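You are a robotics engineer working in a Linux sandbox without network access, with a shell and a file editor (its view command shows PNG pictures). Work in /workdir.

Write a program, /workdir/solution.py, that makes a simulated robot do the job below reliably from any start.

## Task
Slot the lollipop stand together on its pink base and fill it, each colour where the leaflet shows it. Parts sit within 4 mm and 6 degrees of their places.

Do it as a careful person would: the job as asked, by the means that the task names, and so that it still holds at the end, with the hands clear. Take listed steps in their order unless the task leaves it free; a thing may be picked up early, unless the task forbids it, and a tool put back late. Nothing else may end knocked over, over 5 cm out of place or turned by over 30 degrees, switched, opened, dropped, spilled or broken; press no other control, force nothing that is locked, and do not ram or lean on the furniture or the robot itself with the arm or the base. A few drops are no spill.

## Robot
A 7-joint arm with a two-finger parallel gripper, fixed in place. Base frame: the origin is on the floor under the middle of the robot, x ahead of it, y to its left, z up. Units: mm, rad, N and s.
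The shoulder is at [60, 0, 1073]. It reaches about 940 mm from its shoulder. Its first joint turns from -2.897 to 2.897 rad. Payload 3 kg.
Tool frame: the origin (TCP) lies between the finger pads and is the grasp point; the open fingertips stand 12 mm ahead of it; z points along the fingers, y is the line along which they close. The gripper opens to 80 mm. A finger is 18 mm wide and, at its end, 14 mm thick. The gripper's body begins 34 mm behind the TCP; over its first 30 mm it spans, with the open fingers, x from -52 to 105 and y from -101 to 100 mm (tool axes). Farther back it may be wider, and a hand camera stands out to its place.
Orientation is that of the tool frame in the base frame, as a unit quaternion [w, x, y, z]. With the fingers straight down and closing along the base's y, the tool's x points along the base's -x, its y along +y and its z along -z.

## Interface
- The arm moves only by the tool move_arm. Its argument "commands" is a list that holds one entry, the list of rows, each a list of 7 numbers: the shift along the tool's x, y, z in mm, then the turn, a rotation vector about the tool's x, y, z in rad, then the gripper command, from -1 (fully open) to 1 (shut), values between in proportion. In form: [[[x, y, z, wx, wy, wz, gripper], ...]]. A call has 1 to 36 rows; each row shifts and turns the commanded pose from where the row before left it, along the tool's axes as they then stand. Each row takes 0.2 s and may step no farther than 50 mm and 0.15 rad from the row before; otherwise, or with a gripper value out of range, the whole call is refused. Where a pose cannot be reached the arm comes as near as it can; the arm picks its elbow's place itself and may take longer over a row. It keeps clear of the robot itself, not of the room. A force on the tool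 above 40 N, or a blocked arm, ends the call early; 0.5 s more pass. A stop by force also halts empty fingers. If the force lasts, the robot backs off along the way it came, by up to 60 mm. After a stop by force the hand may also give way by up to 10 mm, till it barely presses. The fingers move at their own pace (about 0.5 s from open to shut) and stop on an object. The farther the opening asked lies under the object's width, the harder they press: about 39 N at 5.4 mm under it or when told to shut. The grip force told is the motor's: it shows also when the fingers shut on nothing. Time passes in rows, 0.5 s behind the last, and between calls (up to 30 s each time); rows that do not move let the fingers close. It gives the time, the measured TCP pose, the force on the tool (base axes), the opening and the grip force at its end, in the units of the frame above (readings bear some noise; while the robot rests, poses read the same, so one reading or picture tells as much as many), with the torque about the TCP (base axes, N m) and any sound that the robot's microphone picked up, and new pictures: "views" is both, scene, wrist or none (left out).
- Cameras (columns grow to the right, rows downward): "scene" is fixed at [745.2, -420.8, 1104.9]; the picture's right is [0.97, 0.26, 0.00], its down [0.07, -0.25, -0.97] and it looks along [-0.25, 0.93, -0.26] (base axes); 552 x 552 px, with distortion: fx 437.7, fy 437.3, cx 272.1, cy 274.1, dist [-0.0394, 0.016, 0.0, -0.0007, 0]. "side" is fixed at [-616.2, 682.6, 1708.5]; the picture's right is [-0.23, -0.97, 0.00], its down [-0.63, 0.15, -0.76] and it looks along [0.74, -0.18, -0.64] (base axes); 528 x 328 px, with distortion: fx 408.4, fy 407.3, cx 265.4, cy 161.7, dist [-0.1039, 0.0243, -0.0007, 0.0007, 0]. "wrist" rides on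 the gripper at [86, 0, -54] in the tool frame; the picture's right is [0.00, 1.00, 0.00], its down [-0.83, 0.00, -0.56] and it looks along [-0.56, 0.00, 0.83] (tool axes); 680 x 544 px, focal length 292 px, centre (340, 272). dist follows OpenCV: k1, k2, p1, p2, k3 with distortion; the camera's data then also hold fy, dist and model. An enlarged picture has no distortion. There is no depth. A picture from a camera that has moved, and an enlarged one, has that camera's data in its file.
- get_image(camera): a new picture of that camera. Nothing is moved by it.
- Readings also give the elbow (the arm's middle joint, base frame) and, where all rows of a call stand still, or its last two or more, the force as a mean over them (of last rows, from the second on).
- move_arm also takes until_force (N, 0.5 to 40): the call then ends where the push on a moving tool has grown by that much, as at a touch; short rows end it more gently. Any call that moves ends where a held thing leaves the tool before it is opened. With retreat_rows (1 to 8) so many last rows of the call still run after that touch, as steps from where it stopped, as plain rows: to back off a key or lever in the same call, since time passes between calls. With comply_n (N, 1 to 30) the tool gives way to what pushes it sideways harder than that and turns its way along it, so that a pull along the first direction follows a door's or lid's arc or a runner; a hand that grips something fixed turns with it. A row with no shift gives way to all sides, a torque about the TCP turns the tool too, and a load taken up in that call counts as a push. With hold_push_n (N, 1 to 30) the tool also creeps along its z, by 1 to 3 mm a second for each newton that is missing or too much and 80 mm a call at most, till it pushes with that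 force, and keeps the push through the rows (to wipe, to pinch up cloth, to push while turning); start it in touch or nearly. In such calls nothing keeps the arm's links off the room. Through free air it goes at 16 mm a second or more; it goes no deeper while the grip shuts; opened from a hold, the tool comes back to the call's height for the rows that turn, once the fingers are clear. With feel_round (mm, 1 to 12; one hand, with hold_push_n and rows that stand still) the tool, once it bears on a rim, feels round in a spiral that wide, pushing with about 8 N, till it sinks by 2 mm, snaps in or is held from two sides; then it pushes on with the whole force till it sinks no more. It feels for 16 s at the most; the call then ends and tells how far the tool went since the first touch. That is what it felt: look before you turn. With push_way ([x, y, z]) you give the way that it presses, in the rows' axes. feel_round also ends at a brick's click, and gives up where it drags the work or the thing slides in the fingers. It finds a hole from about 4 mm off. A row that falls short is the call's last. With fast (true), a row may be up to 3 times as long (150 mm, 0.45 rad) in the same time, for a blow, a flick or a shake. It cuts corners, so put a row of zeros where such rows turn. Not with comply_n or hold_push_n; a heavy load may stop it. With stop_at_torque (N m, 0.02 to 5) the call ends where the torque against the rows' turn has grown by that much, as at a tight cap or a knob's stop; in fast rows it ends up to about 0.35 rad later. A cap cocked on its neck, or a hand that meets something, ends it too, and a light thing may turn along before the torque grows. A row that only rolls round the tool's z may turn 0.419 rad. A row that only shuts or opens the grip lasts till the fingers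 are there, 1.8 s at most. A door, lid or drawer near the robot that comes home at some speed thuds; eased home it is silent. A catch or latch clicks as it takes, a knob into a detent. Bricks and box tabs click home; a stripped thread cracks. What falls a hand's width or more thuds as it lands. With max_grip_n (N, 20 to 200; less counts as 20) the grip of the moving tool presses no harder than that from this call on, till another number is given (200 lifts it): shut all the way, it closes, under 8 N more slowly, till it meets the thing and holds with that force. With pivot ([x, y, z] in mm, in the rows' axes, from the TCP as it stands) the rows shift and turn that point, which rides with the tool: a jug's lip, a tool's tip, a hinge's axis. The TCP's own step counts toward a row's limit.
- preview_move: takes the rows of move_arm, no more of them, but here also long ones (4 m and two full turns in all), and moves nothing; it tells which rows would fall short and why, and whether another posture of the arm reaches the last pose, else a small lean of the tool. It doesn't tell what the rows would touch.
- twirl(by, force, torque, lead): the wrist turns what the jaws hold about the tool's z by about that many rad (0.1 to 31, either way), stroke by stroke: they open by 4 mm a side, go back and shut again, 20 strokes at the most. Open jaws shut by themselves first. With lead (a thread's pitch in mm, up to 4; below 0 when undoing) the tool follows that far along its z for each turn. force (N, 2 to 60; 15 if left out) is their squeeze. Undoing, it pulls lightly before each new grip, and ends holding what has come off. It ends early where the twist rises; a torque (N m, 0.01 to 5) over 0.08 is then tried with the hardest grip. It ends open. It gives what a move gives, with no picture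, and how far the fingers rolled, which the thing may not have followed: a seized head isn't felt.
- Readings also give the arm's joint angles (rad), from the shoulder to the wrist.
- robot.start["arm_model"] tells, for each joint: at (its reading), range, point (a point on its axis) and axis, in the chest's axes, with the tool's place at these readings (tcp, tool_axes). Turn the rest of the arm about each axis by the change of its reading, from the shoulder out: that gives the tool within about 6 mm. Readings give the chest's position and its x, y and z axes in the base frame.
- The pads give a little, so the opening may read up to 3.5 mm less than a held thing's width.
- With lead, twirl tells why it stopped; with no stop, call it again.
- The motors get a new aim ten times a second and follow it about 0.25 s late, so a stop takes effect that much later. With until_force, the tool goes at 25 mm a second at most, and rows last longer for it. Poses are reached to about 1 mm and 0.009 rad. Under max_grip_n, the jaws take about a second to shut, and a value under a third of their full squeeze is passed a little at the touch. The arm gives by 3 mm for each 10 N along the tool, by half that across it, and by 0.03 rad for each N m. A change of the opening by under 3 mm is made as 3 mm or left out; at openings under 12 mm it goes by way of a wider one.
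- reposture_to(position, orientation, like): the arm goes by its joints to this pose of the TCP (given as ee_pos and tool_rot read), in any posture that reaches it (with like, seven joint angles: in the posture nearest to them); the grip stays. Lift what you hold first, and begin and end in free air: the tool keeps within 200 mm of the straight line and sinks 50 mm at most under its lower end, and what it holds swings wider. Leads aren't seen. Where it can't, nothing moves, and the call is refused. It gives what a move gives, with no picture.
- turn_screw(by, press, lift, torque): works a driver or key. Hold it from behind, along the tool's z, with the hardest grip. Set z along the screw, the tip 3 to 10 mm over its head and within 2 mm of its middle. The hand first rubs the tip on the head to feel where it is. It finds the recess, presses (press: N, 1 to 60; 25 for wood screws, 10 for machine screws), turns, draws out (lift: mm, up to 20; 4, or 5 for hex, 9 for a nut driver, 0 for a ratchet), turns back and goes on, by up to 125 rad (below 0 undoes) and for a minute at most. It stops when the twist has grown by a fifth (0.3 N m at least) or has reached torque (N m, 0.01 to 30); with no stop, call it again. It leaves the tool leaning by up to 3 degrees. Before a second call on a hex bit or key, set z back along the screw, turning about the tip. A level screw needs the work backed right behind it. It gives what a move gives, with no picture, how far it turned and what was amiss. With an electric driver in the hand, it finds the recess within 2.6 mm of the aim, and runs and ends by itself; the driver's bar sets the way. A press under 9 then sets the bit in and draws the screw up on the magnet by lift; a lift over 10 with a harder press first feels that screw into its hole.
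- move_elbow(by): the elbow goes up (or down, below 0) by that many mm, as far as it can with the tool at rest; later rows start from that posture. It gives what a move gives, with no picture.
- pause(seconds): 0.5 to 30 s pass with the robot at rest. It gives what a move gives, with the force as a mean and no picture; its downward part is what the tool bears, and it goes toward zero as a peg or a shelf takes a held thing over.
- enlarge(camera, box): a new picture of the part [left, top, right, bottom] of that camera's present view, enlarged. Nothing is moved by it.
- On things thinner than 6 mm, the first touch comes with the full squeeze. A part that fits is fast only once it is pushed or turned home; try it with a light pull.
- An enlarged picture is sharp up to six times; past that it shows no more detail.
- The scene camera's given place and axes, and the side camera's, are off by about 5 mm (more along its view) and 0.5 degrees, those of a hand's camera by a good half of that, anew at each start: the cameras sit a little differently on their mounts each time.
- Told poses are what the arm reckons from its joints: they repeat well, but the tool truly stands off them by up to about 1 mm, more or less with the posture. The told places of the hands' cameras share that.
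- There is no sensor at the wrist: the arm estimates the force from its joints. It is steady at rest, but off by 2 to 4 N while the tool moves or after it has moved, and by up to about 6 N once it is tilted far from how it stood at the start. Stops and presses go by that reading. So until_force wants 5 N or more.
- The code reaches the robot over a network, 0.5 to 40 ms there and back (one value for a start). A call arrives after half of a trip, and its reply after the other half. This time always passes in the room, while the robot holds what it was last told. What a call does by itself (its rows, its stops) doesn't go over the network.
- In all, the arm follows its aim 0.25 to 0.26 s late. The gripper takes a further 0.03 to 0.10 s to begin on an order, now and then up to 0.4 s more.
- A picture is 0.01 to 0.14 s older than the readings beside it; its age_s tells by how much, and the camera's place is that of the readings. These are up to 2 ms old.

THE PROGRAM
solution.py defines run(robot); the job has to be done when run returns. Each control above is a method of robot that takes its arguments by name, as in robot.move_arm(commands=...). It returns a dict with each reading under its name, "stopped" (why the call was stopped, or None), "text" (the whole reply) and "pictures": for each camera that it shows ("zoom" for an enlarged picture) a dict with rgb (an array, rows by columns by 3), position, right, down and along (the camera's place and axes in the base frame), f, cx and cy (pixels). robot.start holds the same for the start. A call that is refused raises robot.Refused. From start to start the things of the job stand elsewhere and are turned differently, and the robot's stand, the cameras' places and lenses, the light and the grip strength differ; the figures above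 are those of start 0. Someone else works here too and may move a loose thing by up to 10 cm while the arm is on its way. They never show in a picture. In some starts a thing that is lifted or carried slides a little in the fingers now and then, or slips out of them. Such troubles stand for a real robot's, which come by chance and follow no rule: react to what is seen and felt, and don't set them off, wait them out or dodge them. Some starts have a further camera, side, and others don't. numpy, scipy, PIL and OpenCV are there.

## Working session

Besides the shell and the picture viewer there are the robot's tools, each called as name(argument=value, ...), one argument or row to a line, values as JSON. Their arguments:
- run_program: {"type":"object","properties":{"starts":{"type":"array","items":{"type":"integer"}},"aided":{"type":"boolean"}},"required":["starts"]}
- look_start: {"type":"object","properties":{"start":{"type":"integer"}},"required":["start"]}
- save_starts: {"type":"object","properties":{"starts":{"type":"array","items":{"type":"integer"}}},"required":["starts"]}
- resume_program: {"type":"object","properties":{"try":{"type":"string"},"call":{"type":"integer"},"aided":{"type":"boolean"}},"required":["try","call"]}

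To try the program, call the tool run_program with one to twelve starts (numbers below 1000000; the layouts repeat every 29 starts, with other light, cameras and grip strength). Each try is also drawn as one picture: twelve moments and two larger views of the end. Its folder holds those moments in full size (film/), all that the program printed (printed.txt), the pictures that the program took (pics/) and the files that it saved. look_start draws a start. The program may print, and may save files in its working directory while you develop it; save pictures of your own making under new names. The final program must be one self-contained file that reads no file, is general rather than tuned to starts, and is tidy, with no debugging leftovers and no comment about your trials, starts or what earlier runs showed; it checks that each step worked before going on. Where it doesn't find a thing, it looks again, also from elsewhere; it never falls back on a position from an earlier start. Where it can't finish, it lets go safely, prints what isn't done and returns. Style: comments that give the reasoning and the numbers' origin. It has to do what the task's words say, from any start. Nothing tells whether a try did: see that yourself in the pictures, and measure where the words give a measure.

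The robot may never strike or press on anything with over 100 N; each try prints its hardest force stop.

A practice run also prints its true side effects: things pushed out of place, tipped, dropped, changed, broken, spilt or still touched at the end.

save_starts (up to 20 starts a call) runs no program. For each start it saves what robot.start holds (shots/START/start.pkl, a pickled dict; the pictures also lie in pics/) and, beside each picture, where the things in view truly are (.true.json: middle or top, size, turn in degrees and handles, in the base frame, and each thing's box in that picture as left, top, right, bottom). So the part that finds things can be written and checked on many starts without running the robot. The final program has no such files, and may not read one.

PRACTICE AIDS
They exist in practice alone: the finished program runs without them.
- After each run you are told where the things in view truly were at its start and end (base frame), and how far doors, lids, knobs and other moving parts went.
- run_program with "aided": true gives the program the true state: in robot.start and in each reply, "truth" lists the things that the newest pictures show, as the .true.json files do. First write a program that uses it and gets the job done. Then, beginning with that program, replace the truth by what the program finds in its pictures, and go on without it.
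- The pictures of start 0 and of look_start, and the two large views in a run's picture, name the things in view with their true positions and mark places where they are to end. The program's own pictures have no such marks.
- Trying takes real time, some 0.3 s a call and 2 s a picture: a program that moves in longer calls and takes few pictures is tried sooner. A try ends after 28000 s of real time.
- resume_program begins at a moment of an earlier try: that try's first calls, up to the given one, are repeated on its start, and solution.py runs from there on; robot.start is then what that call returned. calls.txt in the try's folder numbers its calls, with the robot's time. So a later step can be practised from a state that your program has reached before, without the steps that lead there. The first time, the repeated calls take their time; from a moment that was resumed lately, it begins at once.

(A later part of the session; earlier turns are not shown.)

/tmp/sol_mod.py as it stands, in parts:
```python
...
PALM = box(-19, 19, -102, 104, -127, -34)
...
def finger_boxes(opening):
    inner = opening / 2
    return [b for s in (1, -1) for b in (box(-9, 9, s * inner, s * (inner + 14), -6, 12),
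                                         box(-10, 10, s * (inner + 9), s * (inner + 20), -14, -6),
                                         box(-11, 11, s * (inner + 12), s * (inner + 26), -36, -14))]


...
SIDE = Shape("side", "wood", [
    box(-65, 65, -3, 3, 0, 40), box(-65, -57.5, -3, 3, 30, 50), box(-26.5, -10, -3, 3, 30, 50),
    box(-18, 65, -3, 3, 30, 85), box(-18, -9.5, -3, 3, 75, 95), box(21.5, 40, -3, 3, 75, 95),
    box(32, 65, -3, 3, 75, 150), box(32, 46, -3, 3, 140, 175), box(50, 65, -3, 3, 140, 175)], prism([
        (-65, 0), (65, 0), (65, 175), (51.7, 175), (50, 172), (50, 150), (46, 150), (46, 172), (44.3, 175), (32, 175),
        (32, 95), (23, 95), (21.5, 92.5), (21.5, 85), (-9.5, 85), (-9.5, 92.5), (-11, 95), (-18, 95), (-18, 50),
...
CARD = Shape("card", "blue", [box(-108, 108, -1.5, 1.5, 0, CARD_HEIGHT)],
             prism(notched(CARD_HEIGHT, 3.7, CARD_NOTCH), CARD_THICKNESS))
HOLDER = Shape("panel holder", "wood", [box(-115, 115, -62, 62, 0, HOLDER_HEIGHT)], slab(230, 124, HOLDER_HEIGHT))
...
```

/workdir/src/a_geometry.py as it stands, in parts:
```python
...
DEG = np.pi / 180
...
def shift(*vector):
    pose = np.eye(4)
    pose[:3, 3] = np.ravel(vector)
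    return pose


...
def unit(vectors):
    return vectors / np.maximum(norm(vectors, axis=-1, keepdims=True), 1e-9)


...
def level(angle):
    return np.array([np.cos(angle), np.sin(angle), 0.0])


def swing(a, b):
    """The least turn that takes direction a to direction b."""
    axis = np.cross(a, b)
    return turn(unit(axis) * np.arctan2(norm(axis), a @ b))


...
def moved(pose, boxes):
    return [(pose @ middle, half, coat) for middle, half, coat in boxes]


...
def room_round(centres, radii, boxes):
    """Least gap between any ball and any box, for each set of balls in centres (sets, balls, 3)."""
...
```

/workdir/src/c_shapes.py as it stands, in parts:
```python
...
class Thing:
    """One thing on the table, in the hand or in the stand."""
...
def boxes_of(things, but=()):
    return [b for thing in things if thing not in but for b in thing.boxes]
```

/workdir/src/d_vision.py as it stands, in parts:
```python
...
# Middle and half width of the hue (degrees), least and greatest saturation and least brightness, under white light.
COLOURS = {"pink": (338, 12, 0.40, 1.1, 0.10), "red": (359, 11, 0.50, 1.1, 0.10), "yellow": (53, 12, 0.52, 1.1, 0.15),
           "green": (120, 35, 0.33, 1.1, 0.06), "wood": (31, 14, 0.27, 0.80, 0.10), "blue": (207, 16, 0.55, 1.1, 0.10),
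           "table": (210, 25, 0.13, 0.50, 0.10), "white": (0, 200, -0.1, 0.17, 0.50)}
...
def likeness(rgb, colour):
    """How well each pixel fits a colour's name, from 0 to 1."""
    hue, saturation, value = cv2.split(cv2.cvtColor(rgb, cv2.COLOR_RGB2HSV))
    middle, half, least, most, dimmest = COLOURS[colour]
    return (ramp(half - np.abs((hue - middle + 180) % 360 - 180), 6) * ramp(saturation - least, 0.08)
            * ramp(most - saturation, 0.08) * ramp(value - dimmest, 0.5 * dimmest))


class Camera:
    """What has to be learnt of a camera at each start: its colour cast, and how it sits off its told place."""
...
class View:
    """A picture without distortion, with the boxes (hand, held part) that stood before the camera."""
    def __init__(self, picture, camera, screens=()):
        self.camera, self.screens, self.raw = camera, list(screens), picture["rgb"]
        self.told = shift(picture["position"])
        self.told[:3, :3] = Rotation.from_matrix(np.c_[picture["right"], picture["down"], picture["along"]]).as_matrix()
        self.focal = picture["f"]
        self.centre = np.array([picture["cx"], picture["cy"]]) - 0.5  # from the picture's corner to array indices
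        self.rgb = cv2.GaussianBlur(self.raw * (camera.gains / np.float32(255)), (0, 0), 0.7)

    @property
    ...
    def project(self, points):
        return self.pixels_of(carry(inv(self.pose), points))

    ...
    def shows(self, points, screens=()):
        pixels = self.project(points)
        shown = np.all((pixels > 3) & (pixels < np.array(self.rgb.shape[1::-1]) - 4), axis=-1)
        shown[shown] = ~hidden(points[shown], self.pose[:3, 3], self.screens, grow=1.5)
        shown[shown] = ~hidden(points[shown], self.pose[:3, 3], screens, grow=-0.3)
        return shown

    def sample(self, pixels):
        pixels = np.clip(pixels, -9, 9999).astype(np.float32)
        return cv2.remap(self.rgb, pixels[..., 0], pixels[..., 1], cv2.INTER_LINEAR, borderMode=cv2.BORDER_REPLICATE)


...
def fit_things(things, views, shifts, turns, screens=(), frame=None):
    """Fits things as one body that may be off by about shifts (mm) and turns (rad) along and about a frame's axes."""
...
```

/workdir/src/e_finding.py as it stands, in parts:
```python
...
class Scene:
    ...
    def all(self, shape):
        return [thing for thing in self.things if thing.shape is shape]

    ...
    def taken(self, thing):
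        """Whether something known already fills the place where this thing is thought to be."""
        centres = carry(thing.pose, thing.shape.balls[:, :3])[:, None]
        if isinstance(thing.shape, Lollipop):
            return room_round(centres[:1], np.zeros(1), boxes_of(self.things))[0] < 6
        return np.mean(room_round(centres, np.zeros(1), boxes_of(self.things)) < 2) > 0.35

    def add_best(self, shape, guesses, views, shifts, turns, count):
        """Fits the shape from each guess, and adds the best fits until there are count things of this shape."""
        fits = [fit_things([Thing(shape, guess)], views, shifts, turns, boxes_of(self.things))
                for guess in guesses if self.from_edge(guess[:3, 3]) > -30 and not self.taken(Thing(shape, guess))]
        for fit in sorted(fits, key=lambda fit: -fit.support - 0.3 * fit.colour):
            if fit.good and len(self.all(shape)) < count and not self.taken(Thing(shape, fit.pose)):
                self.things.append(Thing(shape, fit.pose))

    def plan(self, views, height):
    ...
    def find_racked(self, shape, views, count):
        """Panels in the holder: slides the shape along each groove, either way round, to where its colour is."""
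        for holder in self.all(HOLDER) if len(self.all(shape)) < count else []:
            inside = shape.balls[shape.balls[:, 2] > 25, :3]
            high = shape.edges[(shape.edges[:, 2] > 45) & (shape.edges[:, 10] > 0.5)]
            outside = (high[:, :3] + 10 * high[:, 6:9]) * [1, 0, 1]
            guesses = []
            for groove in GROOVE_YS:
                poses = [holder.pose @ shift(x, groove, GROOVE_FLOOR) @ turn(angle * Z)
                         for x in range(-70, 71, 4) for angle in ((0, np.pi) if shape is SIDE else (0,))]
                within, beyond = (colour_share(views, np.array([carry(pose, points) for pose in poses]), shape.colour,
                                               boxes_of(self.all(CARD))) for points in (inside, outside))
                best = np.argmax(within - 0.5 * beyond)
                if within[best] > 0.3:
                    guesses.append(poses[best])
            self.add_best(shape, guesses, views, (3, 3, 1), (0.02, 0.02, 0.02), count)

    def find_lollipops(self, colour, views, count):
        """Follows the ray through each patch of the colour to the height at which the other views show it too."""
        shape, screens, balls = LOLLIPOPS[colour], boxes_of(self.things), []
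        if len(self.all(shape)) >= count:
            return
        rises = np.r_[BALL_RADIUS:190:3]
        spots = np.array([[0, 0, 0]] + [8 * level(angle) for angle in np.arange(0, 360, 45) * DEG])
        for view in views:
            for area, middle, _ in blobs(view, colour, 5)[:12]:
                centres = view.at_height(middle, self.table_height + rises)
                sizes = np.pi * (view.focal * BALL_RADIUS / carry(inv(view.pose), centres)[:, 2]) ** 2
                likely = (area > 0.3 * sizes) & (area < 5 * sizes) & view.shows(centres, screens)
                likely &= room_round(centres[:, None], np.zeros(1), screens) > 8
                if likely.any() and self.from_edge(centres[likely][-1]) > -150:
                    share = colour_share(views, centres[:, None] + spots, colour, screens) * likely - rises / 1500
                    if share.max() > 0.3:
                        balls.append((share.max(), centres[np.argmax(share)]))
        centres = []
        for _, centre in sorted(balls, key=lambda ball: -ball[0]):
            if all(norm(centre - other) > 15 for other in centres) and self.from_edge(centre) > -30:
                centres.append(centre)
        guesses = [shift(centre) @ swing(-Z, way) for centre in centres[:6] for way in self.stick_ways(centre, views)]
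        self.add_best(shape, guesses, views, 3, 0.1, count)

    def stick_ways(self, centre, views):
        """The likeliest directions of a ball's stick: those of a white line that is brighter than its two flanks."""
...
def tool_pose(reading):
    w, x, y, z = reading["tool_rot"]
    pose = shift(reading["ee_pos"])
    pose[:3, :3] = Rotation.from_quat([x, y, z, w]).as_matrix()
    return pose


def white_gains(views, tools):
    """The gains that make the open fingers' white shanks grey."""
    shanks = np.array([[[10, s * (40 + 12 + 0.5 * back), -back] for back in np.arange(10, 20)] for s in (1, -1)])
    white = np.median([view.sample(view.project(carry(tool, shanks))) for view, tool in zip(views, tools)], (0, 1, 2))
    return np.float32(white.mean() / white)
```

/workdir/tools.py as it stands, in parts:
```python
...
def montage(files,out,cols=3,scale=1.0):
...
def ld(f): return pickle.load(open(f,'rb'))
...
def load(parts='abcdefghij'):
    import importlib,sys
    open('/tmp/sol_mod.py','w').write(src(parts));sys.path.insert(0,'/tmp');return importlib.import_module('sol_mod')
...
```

View /workdir/v/s0.png

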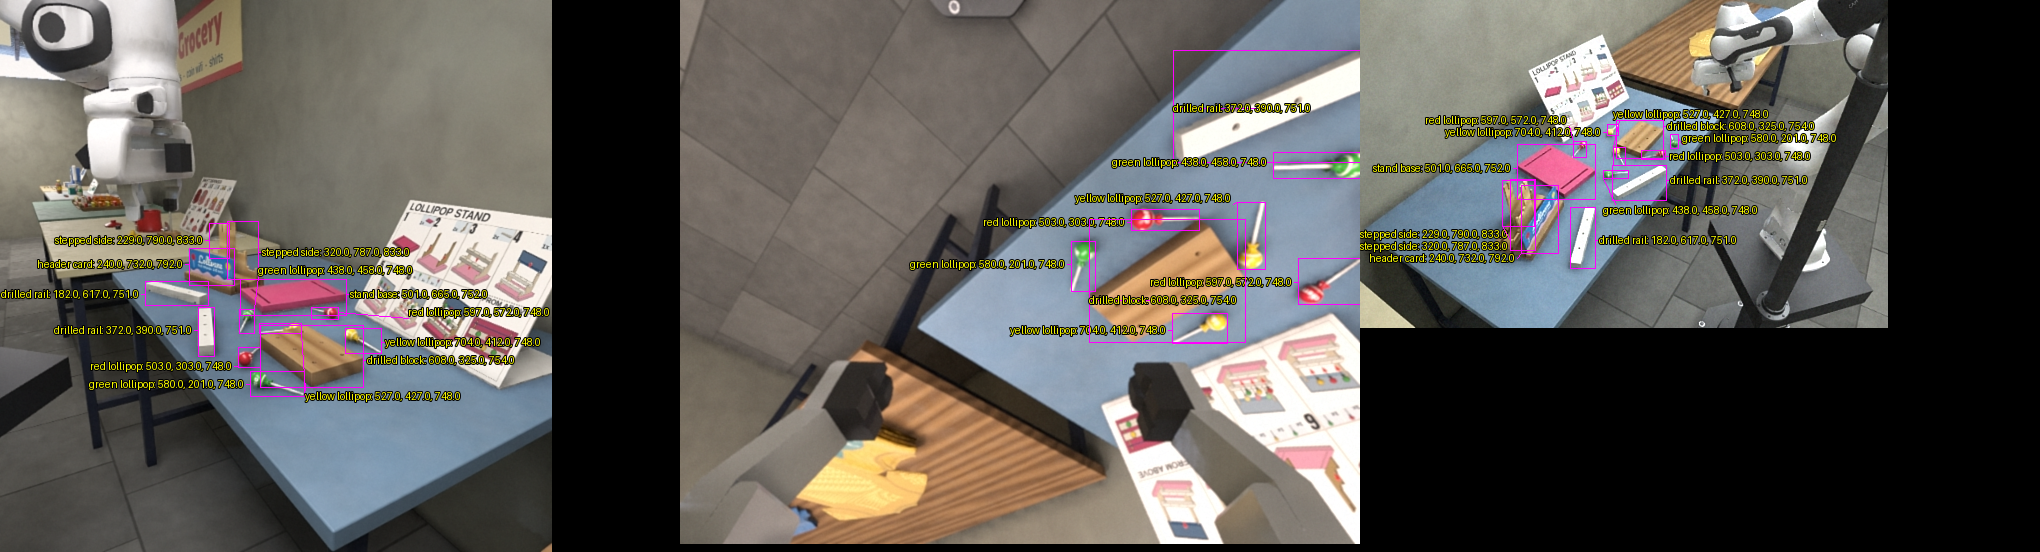

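```bash
cd /workdir; cat > /tmp/a.py <<'E'
import sys,time;sys.path.insert(0,'/workdir')
from tools import *
M=load('abcde');from sol_mod import *
np.set_printoptions(precision=2,suppress=True,linewidth=200)
for f in sorted(glob.glob('runs/00*/survey.pkl')):
    S=ld(f);cam=Camera();tools=[tool_pose(v) for v in S['views']]
    mk=lambda:[View(v['pictures']['wrist'],cam,moved(T,[PALM]+finger_boxes(80))) for v,T in zip(S['views'],tools)]
    cam.gains=white_gains(mk(),tools);V=mk()
    print(f,cam.gains)
    def hsv(p):
        c=np.array([v.sample(v.project(p[None,None]))[0,0] for v in V if v.shows(p[None])[0]])
        return np.median(cv2.cvtColor(c[None],cv2.COLOR_RGB2HSV)[0],0)
    o=''
    for t in S['truth']:
        c=np.array(t['centre'],float)
        if 'rail' in t['name']: o+=' rail'+str(hsv(c+11*Z+28*level(t['turn_deg']*DEG) if 'turn_deg' in t else c+11*Z+[9,0,0]))
        if 'base' in t['name']: o+=' base'+str(hsv(c+12*Z))+' table'+str(hsv(c-12*Z+150*unit(c*[1,1,0])))
    print('  ',o)
print(S['truth'][0])
E
python3 /tmp/a.py
```

```text
runs/008_start0/survey.pkl [0.94 1.01 1.05]
    base[340.43   0.59   0.79] table[337.14   0.47   0.71] rail[60.72  0.04  0.94] rail[181.12   0.06   1.  ]
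runs/009_start11/survey.pkl [0.81 1.04 1.24]
    base[339.95   0.58   0.79] table[209.76   0.31   0.57] rail[182.27   0.22   1.04] rail[175.95   0.14   0.93]
runs/009_start12/survey.pkl [0.96 0.98 1.06]
    base[341.12   0.58   0.83] table[210.94   0.29   0.58] rail[26.55  0.06  0.9 ] rail[221.92   0.05   1.  ]
runs/009_start18/survey.pkl [0.95 1.   1.05]
    base[340.03   0.58   0.66] table[211.21   0.31   0.44] rail[50.25  0.03  0.84] rail[44.2   0.04  0.81]
runs/009_start23/survey.pkl [0.91 0.97 1.15]
    base[337.56   0.59   0.7 ] table[215.48   0.33   0.53] rail[265.38   0.04   0.91] rail[253.23   0.04   0.9 ]
runs/009_start24/survey.pkl [0.98 0.98 1.05]
    base[339.58   0.55   0.82] table[210.73   0.28   0.6 ] rail[213.87   0.02   0.9 ] rail[215.61   0.05   0.93]
runs/009_start4/survey.pkl [1.04 0.98 0.98]
    base[339.98   0.58   0.82] table[210.09   0.31   0.59] rail[54.55  0.02  0.96] rail[37.39  0.03  0.96]
runs/009_start6/survey.pkl [0.99 1.   1.02]
    base[340.11   0.59   0.88] table[211.36   0.28   0.6 ] rail[43.64  0.04  0.98] rail[68.64  0.03  0.99]
runs/009_start7/survey.pkl [0.98 1.   1.02]
    base[340.26   0.58   0.88] table[211.18   0.29   0.6 ] rail[205.17   0.01   0.97] rail[220.72   0.03   0.98]
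{'name': 'stand base', 'centre': [558.0, 361.0, 752.0], 'size': [236.0, 156.0, 24.0], 'yaw': -45.0, 'tilt': 0, 'foot_top_z': [740.0, 764.0]}
```

```bash
cd /workdir; python3 - <<'E'
import re
p='src/d_vision.py';s=open(p).read()
s=s.replace("""        self.rgb = cv2.GaussianBlur(self.raw * (camera.gains / np.float32(255)), (0, 0), 0.7)
""","""        balanced = np.minimum(self.raw * (camera.gains / np.float32(255)), 1)  # keeps an overexposed white white
        self.rgb = cv2.GaussianBlur(balanced, (0, 0), 0.7)
""")
open(p,'w').write(s)
p='src/e_finding.py';s=open(p).read()
s=s.replace("return np.float32(white.mean() / white)","return np.float32(white.max() / white)")
s=s.replace("""                if within[best] > 0.3:
""","""                print(shape.name,groove,best,within[best],beyond[best])
                if within[best] > 0.15:
""")
open(p,'w').write(s)
E
python3 dev/t_survey.py 2>&1 | grep -v "^side"
```

```text
card -44.0 0 0.0 0.0
card 0.0 28 0.12481470409681038 0.004975124378109453
card 44.0 17 0.4637031142167219 0.0
runs/008_start0/survey.pkl [1.   1.08 1.11] 747.0 table 740.9 [2.77 0.84 6.35] [-2.08  1.62 -6.4 ] sup 0.81 15 t 13.3
    base 1.4 leaf -1.0(0.97,1.0) pane 1.6(0.81,0.8) dril 1.3(0.96,0.8) card 1.5(0.78,0.8) side 2.0(0.89,0.9) side 2.2(0.89,0.8) rail 0.9(0.85,1.0) rail 0.9(0.78,1.0) red  1.7(0.75,0.8) red  2.5(0.70,0.9) yell 2.1(0.96,0.8) yell 2.1(0.72,0.9) gree 1.8(0.79,0.9) gree 2.4(0.77,0.9)
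   rejected [('pane', 0.38, 0.7), ('pane', 0.35, 0.4), ('dril', 0.4, 0.8), ('red ', 0.56, 0.8), ('red ', 0.45, 0.7), ('red ', 0.5, 0.6), ('yell', 0.43, 0.8)]
card -44.0 0 0.0 0.0
card 0.0 24 0.13883641135059382 0.005208411544719071
card 44.0 17 0.4198094654858597 0.0
runs/009_start11/survey.pkl [1.   1.29 1.53] 753.0 table 742.0 [-0.61 -1.33 -1.69] [4.62 0.24 0.73] sup 0.86 15 t 11.7
    base 2.0 leaf -1.0(0.97,1.0) pane 1.8(0.81,0.8) dril 1.4(0.99,1.0) card 2.8(0.81,0.8) side 2.8(0.91,0.8) side 2.7(0.80,0.9) rail 2.4(0.83,1.0) rail 2.1(0.78,0.9) red  2.9(0.87,0.9) red  3.3(0.86,0.9) yell 3.2(0.89,0.9) yell 10.1(0.57,0.7) gree 2.7(0.91,0.8) gree 2.8(0.81,0.8)
   rejected [('pane', 0.33, 0.6), ('rail', 0.65, 1.0), ('red ', 0.33, 0.7), ('yell', 0.49, 0.8)]
card -44.0 0 0.0 0.0
card 0.0 27 0.0919655550707568 0.0
card 44.0 17 0.4231424183808556 0.0
runs/009_start12/survey.pkl [1.   1.02 1.1 ] 750.0 table 741.8 [-1.06  1.62  2.58] [ 1.15  0.39 -2.  ] sup 0.86 14 t 14.0
    base 1.8 leaf -1.0(0.96,1.0) pane 1.7(0.81,0.9) dril 1.1(0.90,0.8) card 2.4(0.78,0.9) side 3.5(0.91,0.9) side 3.9(0.84,1.0) rail 1.6(0.74,0.9) rail 1.7(0.70,1.0) red  4.7(0.81,0.7) yell 2.4(0.75,0.8) yell 4.3(0.68,0.8) gree 2.5(0.77,0.9) gree 2.3(0.75,0.9)
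   rejected [('leaf', 0.57, 0.9), ('pane', 0.35, 0.5), ('dril', 0.38, 0.9), ('rail', 0.35, 0.7), ('rail', 0.42, 1.0), ('rail', 0.42, 0.9), ('red ', 0.5, 0.6), ('red ', 0.35, 0.8), ('yell', 0.39, 0.7), ('gree', 0.5, 0.8), ('gree', 0.38, 0.9), ('gree', 0.41, 0.8), ('gree', 0.49, 1.0)]
card -44.0 0 0.0 0.0
card 0.0 35 0.05357142857142857 0.0
card 44.0 18 0.3478014310201009 0.0
runs/009_start18/survey.pkl [1.   1.05 1.1 ] 749.0 table 741.7 [-0.9  -0.37  0.1 ] [-0.75 -0.32 -3.08] sup 0.89 15 t 10.8
    base 2.3 leaf 6.1(1.00,1.0) pane 1.8(0.83,0.9) dril 1.3(0.92,1.0) card 2.4(0.71,0.7) side 2.5(0.95,0.9) side 2.6(0.85,1.0) rail 2.0(0.95,0.8) rail 699.1(0.89,1.0) red  2.7(0.86,0.9) red  2.7(0.80,0.9) yell 2.7(0.97,0.9) yell 3.6(0.90,0.9) gree 2.6(0.89,0.9) gree 2.0(0.83,0.9)
   rejected [('pane', 0.48, 0.6), ('rail', 0.84, 0.7), ('rail', 0.55, 0.8), ('rail', 0.36, 0.8), ('red ', 0.42, 0.8), ('gree', 0.46, 0.8)]
card -44.0 0 0.0 0.0
card 0.0 0 0.0 0.0
card 44.0 18 0.2614972368292852 0.1781001905751319
runs/009_start23/survey.pkl [1.   1.06 1.25] 757.0 table 741.0 [-0.26 -2.53  3.72] [ 4.7   2.7  -1.21] sup 0.80 15 t 11.3
    base 1.1 leaf 6.2(0.98,1.0) pane 1.2(0.90,0.8) dril 0.8(0.93,0.9) card 0.3(0.87,0.6) side 1.4(0.91,0.9) side 1.4(0.92,0.8) rail 1.0(0.85,0.9) rail 0.8(0.80,0.9) red  3.1(0.87,0.9) red  2.4(0.66,0.9) yell 2.0(0.87,0.8) yell 2.5(0.80,0.5) gree 3.6(0.92,0.9) gree 2.3(0.77,0.9)
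   rejected [('leaf', 0.39, 0.8), ('leaf', 0.42, 0.9), ('pane', 0.39, 0.5), ('rail', 0.31, 0.6), ('yell', 0.38, 0.6), ('yell', 0.45, 0.7), ('gree', 0.43, 0.7)]
card -44.0 0 0.0 0.0
card 0.0 0 0.0 0.0
card 44.0 18 0.2929525636646846 0.04098443318438787
runs/009_start24/survey.pkl [1.   1.   1.07] 740.0 table 739.6 [ 4.2   1.15 -2.51] [-0.51 -4.26 -0.61] sup 0.84 15 t 11.6
    base 0.5 leaf 6.6(0.97,1.0) pane 1.2(0.85,0.9) dril 0.7(0.97,1.0) card 1.2(0.91,0.7) side 0.6(0.95,1.0) side 0.5(0.95,1.0) rail 1.2(0.94,0.6) rail 0.4(0.78,0.9) red  1.8(0.78,0.9) red  2.0(0.79,0.9) yell 1.5(0.94,0.9) yell 1.1(0.81,0.8) gree 0.4(0.84,1.0) gree 2.5(0.82,0.9)
   rejected [('pane', 0.37, 0.6), ('rail', 0.37, 0.8), ('red ', 0.51, 0.7), ('gree', 0.32, 0.9)]
card -44.0 0 0.0 0.0
card 0.0 31 0.004445184280376623 0.0
card 44.0 18 0.27246901271789054 0.0
runs/009_start4/survey.pkl [1.05 1.   1.  ] 746.0 table 739.7 [-2.17  1.25 -4.29] [ 3.15 -4.23  0.27] sup 0.81 14 t 15.0
    base 0.9 leaf 5.3(0.96,1.0) pane 1.0(0.81,0.7) dril 1.3(0.92,0.9) card 2.2(0.69,0.7) side 2.1(0.93,0.9) side 1.9(0.89,1.0) rail 1.2(0.91,0.9) rail 2.0(0.87,0.8) red  1.2(0.82,0.9) yell 0.8(0.89,0.8) yell 1.1(0.76,0.5) gree 1.0(0.87,0.9) gree 2.0(0.82,0.9)
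   rejected [('pane', 0.37, 0.5), ('rail', 0.34, 0.6), ('rail', 0.31, 0.8), ('red ', 0.56, 0.8), ('yell', 0.46, 0.6), ('yell', 0.49, 0.6)]
card -44.0 0 0.0 0.0
card 0.0 24 0.13086014463190446 9.820848703384399e-05
card 44.0 19 0.47212639588576094 0.0
runs/009_start6/survey.pkl [1.   1.01 1.03] 748.0 table 740.5 [ 2.37 -0.69 -1.66] [-0.27 -6.35 -1.54] sup 0.78 15 t 13.8
    base 1.1 leaf -1.0(0.99,1.0) pane 0.7(0.84,0.9) dril 0.3(0.86,0.9) card 1.1(0.85,0.9) side 1.3(0.92,0.9) side 1.0(0.84,1.0) rail 0.6(0.97,0.9) rail 0.4(0.97,0.9) red  1.9(0.82,0.9) red  2.7(0.84,0.7) yell 2.0(0.94,0.9) yell 2.0(0.84,0.9) gree 2.4(0.85,0.9) gree 2.3(0.79,0.9)
   rejected [('pane', 0.41, 0.8), ('rail', 0.32, 0.5), ('rail', 0.39, 0.7), ('rail', 0.78, 1.0), ('rail', 0.31, 0.5), ('red ', 0.41, 0.7), ('yell', 0.45, 0.7), ('yell', 0.32, 0.9), ('yell', 0.36, 0.6), ('yell', 0.44, 0.5)]
card -44.0 0 0.0 0.0
card 0.0 0 0.0 0.0
card 44.0 18 0.17493164374748396 0.02988541078376004
runs/009_start7/survey.pkl [1.   1.02 1.05] 742.0 table 741.0 [ 3.2   3.1  -0.55] [-7.28 -0.09  0.59] sup 0.86 14 t 14.4
    base 2.0 leaf -1.0(0.98,1.0) pane 2.4(0.84,0.9) dril 1.4(0.97,1.0) card 1.5(0.93,0.5) side 2.4(0.93,1.0) side 2.2(0.90,1.0) rail 1.9(0.80,0.9) rail 1.9(0.73,1.0) red  8.6(0.62,0.8) yell 2.0(0.98,0.8) yell 4.1(0.88,0.8) gree 3.0(0.76,0.9) gree 1.9(0.78,0.9)
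   rejected [('leaf', 0.8, 0.9), ('dril', 0.33, 0.9), ('rail', 0.5, 0.8), ('rail', 0.38, 0.8), ('rail', 0.32, 0.9), ('rail', 0.4, 0.9), ('red ', 0.38, 0.8), ('red ', 0.3, 0.6), ('red ', 0.46, 0.7), ('gree', 0.38, 0.7)]
```

```bash
cd /workdir; python3 - <<'E'
p='src/e_finding.py';s=open(p).read()
s=s.replace("""                print(shape.name,groove,best,within[best],beyond[best])
                if within[best] > 0.15:""","""                if within[best] > 0.08:  # views from straight above show little of a panel's face""")
s=s.replace("""        return np.mean(room_round(centres, np.zeros(1), boxes_of(self.things)) < 2) > 0.35
""","""        bearers = self.all(HOLDER) if thing.shape in (SIDE, CARD) else []
        return np.mean(room_round(centres, np.zeros(1), boxes_of(self.things, bearers)) < 4) > 0.08
""")
open(p,'w').write(s)
E
cat > /tmp/a.py <<'E'
import sys,time;sys.path.insert(0,'/workdir')
from tools import *
M=load('abcde');from sol_mod import *
np.set_printoptions(precision=2,suppress=True,linewidth=200)
ims=[]
for s in (12,7,4,11):
    S=ld(f'runs/009_start{s}/survey.pkl');cam=Camera();tools=[tool_pose(v) for v in S['views']]
    mk=lambda:[View(v['pictures']['wrist'],cam,moved(T,[PALM]+finger_boxes(80))) for v,T in zip(S['views'],tools)]
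    cam.gains=white_gains(mk(),tools);V=mk()
    for t in S['truth']:
        if t['name']==('red lollipop' if s!=11 else 'yellow lollipop'):
            row=[];row2=[]
            for v in V:
                u=v.project(np.array(t['centre']));c=cv2.getRectSubPix(v.rgb,(100,100),tuple(map(float,np.clip(u,-100,900))))
                row.append(np.uint8(c[...,::-1]*255));row2.append(np.uint8(np.dstack([likeness(c,t['name'].split()[0])]*3)*255))
            ims.append(np.hstack(row+row2));print(s,t)
montage(ims,'v/m.png',1,1.3)
E
python3 /tmp/a.py
```

```text
12 {'name': 'red lollipop', 'centre': [730.0, 229.0, 748.0], 'size': [27.0, 27.0, 90.0], 'yaw': -152.0, 'tilt': 81, 'foot_top_z': [725.0, 772.0]}
12 {'name': 'red lollipop', 'centre': [517.0, 194.0, 748.0], 'size': [27.0, 27.0, 90.0], 'yaw': 64.0, 'tilt': 81, 'foot_top_z': [725.0, 772.0]}
7 {'name': 'red lollipop', 'centre': [824.0, 206.0, 748.0], 'size': [27.0, 27.0, 90.0], 'yaw': 140.0, 'tilt': 81, 'foot_top_z': [725.0, 772.0]}
7 {'name': 'red lollipop', 'centre': [821.0, 21.0, 748.0], 'size': [27.0, 27.0, 90.0], 'yaw': 124.0, 'tilt': 81, 'foot_top_z': [725.0, 772.0]}
4 {'name': 'red lollipop', 'centre': [604.0, 455.0, 748.0], 'size': [27.0, 27.0, 90.0], 'yaw': -160.0, 'tilt': 81, 'foot_top_z': [725.0, 772.0]}
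4 {'name': 'red lollipop', 'centre': [593.0, 204.0, 749.0], 'size': [27.0, 27.0, 90.0], 'yaw': 34.0, 'tilt': 82, 'foot_top_z': [727.0, 771.0]}
11 {'name': 'yellow lollipop', 'centre': [397.0, 202.0, 745.0], 'size': [27.0, 27.0, 90.0], 'yaw': 147.0, 'tilt': 76, 'foot_top_z': [718.0, 772.0]}
11 {'name': 'yellow lollipop', 'centre': [638.0, 422.0, 748.0], 'size': [27.0, 27.0, 90.0], 'yaw': 81.0, 'tilt': 81, 'foot_top_z': [725.0, 772.0]}
```

View /workdir/v/m.png

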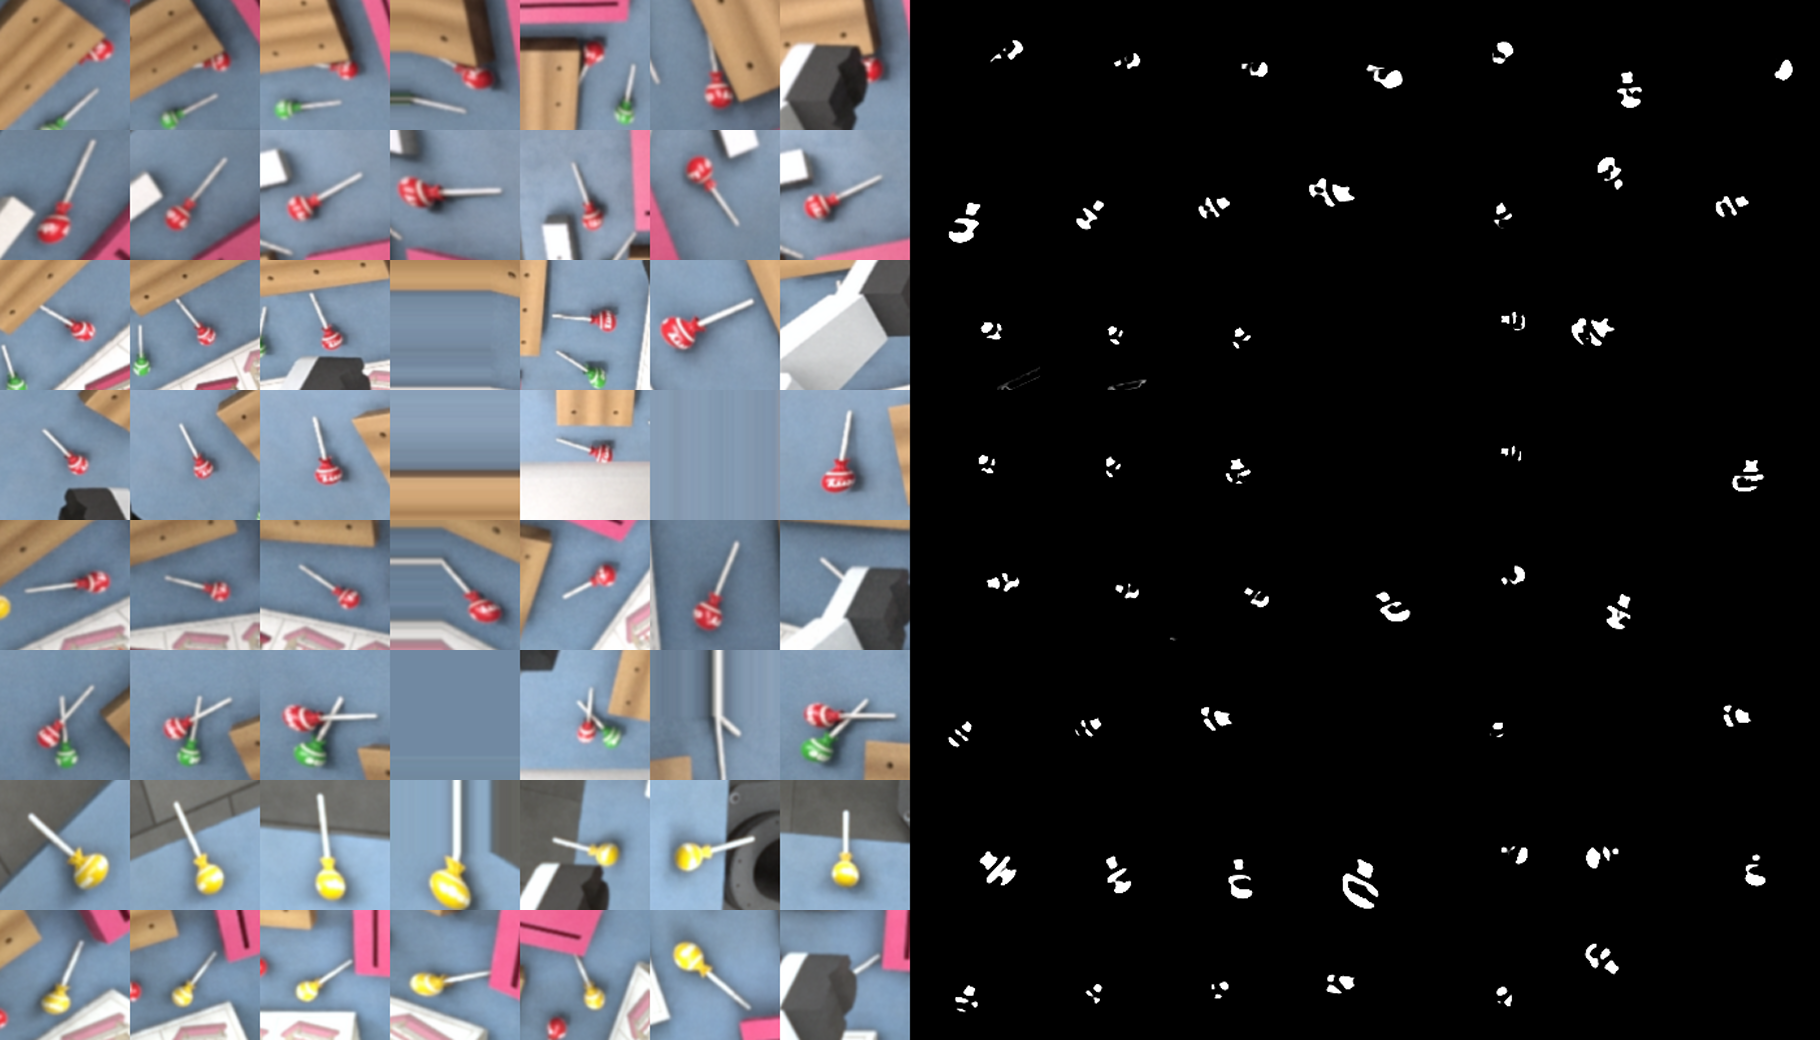

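```bash
cd /workdir; python3 - <<'E'
p='src/d_vision.py';s=open(p).read()
s=s.replace('"red": (359, 11, 0.50, 1.1, 0.10), "yellow": (53, 12, 0.52, 1.1, 0.15)','"red": (359, 11, 0.22, 1.1, 0.10), "yellow": (55, 11, 0.25, 1.1, 0.15)').replace('"green": (120, 35, 0.33,','"green": (120, 35, 0.20,')
open(p,'w').write(s)
p='src/e_finding.py';s=open(p).read()
s=s.replace("""        guesses = [shift(centre) @ swing(-Z, way) for centre in centres[:6] for way in self.stick_ways(centre, views)]
""","""        guesses = [shift(centre - 3 * way) @ swing(-Z, way)  # the wrapper's frill draws the patch towards the stick
                   for centre in centres[:6] for way in self.stick_ways(centre, views)]
""")
s=s.replace("""                self.things.append(Thing(shape, fit.pose))
""","""                again = fit_things([Thing(shape, fit.pose)], views, shifts, turns, boxes_of(self.things))
                self.things.append(Thing(shape, max(fit, again, key=lambda fit: fit.support).pose))
""")
open(p,'w').write(s)
E
python3 dev/t_survey.py 2>&1 | sed 's/base.*side [0-9.]*([0-9.,]*) rail/rail/'
```

```text
runs/008_start0/survey.pkl [1.   1.08 1.11] 747.0 table 740.9 [2.77 0.84 6.35] [-2.08  1.62 -6.4 ] sup 0.81 15 t 16.3
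    rail 0.9(0.86,1.0) rail 0.9(0.78,1.0) red  1.9(0.74,1.0) red  2.6(0.71,1.0) yell 2.1(0.96,0.9) yell 2.4(0.72,1.0) gree 1.7(0.79,1.0) gree 2.3(0.77,1.0)
   rejected [('pane', 0.38, 0.7), ('pane', 0.35, 0.4), ('dril', 0.4, 0.8), ('red ', 0.58, 0.6), ('red ', 0.48, 0.7), ('red ', 0.53, 0.6), ('yell', 0.32, 0.8), ('yell', 0.4, 0.7), ('yell', 0.37, 0.6)]
runs/009_start11/survey.pkl [1.   1.29 1.53] 753.0 table 742.0 [-0.61 -1.33 -1.69] [4.62 0.24 0.73] sup 0.86 15 t 17.4
    rail 2.4(0.83,1.0) rail 2.1(0.78,0.9) red  2.7(0.87,1.0) red  3.1(0.86,1.0) yell 2.9(0.95,1.0) yell 3.1(0.89,1.0) gree 2.6(0.91,1.0) gree 2.7(0.81,1.0)
   rejected [('pane', 0.33, 0.6), ('card', 0.32, 0.2), ('red ', 0.69, 0.7), ('red ', 0.6, 0.6), ('red ', 0.55, 0.6), ('red ', 0.48, 0.9), ('red ', 0.38, 1.0), ('red ', 0.66, 0.8), ('red ', 0.35, 0.6), ('red ', 0.38, 0.7), ('yell', 0.58, 0.7), ('yell', 0.36, 0.6), ('yell', 0.58, 0.5)]
runs/009_start12/survey.pkl [1.   1.02 1.1 ] 750.0 table 741.8 [-1.06  1.62  2.58] [ 1.15  0.39 -2.  ] sup 0.86 15 t 17.1
    rail 1.6(0.74,0.9) rail 1.7(0.70,1.0) red  2.5(0.76,1.0) red  5.4(0.82,0.9) yell 2.2(0.79,0.9) yell 3.6(0.71,0.9) gree 2.8(0.78,1.0) gree 2.3(0.74,1.0)
   rejected [('leaf', 0.57, 0.9), ('pane', 0.35, 0.5), ('dril', 0.38, 0.9), ('card', 0.31, 0.4), ('rail', 0.3, 1.0), ('rail', 0.41, 1.0), ('rail', 0.43, 0.9), ('red ', 0.33, 0.9), ('red ', 0.32, 0.6), ('red ', 0.6, 0.8), ('red ', 0.31, 0.9), ('red ', 0.38, 0.8), ('red ', 0.36, 0.9), ('red ', 0.42, 0.6), ('red ', 0.48, 0.7), ('red ', 0.37, 0.7), ('red ', 0.35, 0.6), ('yell', 0.39, 0.9), ('gree', 0.55, 1.0)]
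runs/009_start18/survey.pkl [1.   1.05 1.1 ] 749.0 table 741.7 [-0.9  -0.37  0.1 ] [-0.75 -0.32 -3.08] sup 0.89 15 t 16.0
    rail 2.0(0.95,0.8) rail 699.1(0.89,1.0) red  2.4(0.88,1.0) red  2.5(0.82,1.0) yell 2.7(0.97,0.9) yell 3.0(0.91,1.0) gree 2.6(0.92,1.0) gree 2.0(0.82,1.0)
   rejected [('pane', 0.48, 0.6), ('rail', 0.84, 0.7), ('rail', 0.55, 0.8), ('rail', 0.36, 0.8), ('red ', 0.4, 0.9), ('red ', 0.58, 0.8), ('red ', 0.52, 0.6), ('red ', 0.58, 0.5), ('red ', 0.54, 0.7), ('red ', 0.5, 0.6), ('red ', 0.55, 0.7), ('red ', 0.53, 0.7), ('red ', 0.54, 0.8), ('red ', 0.55, 0.7), ('red ', 0.78, 1.0), ('red ', 0.7, 0.9), ('red ', 0.79, 0.9), ('yell', 0.69, 0.9), ('yell', 0.31, 0.1), ('yell', 0.32, 0.1), ('yell', 0.48, 0.1), ('yell', 0.43, 0.1), ('yell', 0.52, 0.1), ('yell', 0.31, 0.2), ('yell', 0.36, 0.1), ('gree', 0.43, 0.9)]
runs/009_start23/survey.pkl [1.   1.06 1.25] 757.0 table 741.0 [-0.26 -2.53  3.72] [ 4.7   2.7  -1.21] sup 0.80 15 t 13.9
    rail 1.0(0.85,0.9) rail 0.7(0.81,0.9) red  3.1(0.89,0.9) red  2.2(0.66,0.9) yell 1.9(0.88,0.9) yell 2.6(0.80,0.5) gree 3.3(0.92,0.9) gree 1.7(0.78,1.0)
   rejected [('leaf', 0.39, 0.8), ('leaf', 0.42, 0.9), ('pane', 0.39, 0.5), ('rail', 0.31, 0.6), ('red ', 0.61, 0.6), ('red ', 0.46, 0.5), ('red ', 0.5, 0.5), ('yell', 0.47, 0.6), ('yell', 0.36, 0.6), ('gree', 0.59, 0.9)]
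runs/009_start24/survey.pkl [1.   1.   1.07] 740.0 table 739.6 [ 4.2   1.15 -2.51] [-0.51 -4.26 -0.61] sup 0.84 15 t 17.3
    rail 1.3(0.94,0.6) rail 0.4(0.78,0.9) red  1.8(0.78,1.0) red  1.9(0.78,1.0) yell 1.5(0.94,0.9) yell 1.1(0.88,0.9) gree 0.5(0.85,1.0) gree 2.2(0.81,1.0)
   rejected [('pane', 0.37, 0.6), ('rail', 0.37, 0.8), ('red ', 0.53, 1.0), ('red ', 0.54, 0.7), ('red ', 0.31, 0.5), ('red ', 0.55, 0.6), ('red ', 0.45, 0.7), ('red ', 0.39, 0.5), ('red ', 0.47, 0.7), ('red ', 0.33, 0.7), ('red ', 0.37, 0.9), ('red ', 0.47, 0.8), ('red ', 0.41, 0.9), ('yell', 0.34, 0.0), ('yell', 0.45, 0.0)]
runs/009_start4/survey.pkl [1.05 1.   1.  ] 746.0 table 739.7 [-2.17  1.25 -4.29] [ 3.15 -4.23  0.27] sup 0.81 15 t 15.1
    rail 1.2(0.91,0.9) rail 2.1(0.87,0.8) red  1.2(0.82,1.0) red  1.9(0.72,1.0) yell 0.7(0.95,0.9) yell 0.9(0.80,0.5) gree 1.0(0.88,1.0) gree 2.0(0.83,1.0)
   rejected [('pane', 0.37, 0.5), ('red ', 0.49, 0.8), ('red ', 0.6, 0.5), ('red ', 0.59, 0.5), ('red ', 0.57, 0.5), ('red ', 0.6, 0.6), ('red ', 0.42, 0.8), ('red ', 0.49, 0.5), ('red ', 0.52, 0.6), ('red ', 0.5, 0.7), ('red ', 0.49, 0.8), ('yell', 0.46, 0.7), ('yell', 0.47, 0.7), ('yell', 0.55, 0.6), ('gree', 0.43, 0.6)]
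runs/009_start6/survey.pkl [1.   1.01 1.03] 748.0 table 740.5 [ 2.37 -0.69 -1.66] [-0.27 -6.35 -1.54] sup 0.78 15 t 17.5
    rail 0.6(0.97,0.9) rail 0.3(0.97,0.9) red  1.8(0.82,1.0) red  2.1(0.82,0.9) yell 1.9(0.97,1.0) yell 1.6(0.84,1.0) gree 2.4(0.85,1.0) gree 2.3(0.79,1.0)
   rejected [('pane', 0.41, 0.8), ('rail', 0.78, 1.0), ('rail', 0.78, 0.6), ('rail', 0.31, 0.5), ('red ', 0.8, 0.9), ('red ', 0.59, 0.4), ('red ', 0.51, 0.5), ('red ', 0.31, 0.8), ('red ', 0.7, 0.8), ('red ', 0.73, 0.7), ('red ', 0.42, 0.4), ('red ', 0.45, 0.6), ('red ', 0.46, 0.4), ('red ', 0.41, 0.9), ('red ', 0.37, 0.6), ('red ', 0.35, 0.9), ('yell', 0.46, 0.7), ('yell', 0.44, 0.5), ('yell', 0.55, 0.5), ('yell', 0.44, 0.1), ('yell', 0.37, 0.1)]
runs/009_start7/survey.pkl [1.   1.02 1.05] 742.0 table 741.0 [ 3.2   3.1  -0.55] [-7.28 -0.09  0.59] sup 0.86 15 t 18.6
    rail 1.8(0.81,0.9) rail 1.9(0.73,1.0) red  2.3(0.88,1.0) red  2.2(0.87,1.0) yell 1.9(0.98,1.0) yell 3.7(0.87,0.9) gree 2.1(0.77,1.0) gree 2.7(0.77,1.0)
   rejected [('leaf', 0.8, 0.9), ('dril', 0.33, 0.9), ('rail', 0.38, 0.8), ('rail', 0.31, 0.9), ('rail', 0.4, 0.9), ('red ', 0.34, 0.9), ('red ', 0.51, 0.6), ('red ', 0.62, 0.5), ('red ', 0.6, 0.6), ('red ', 0.4, 0.7), ('red ', 0.32, 0.8), ('red ', 0.46, 0.5), ('red ', 0.63, 0.6), ('red ', 0.44, 0.6), ('red ', 0.49, 0.6), ('yell', 0.31, 0.2), ('gree', 0.33, 0.9)]
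```

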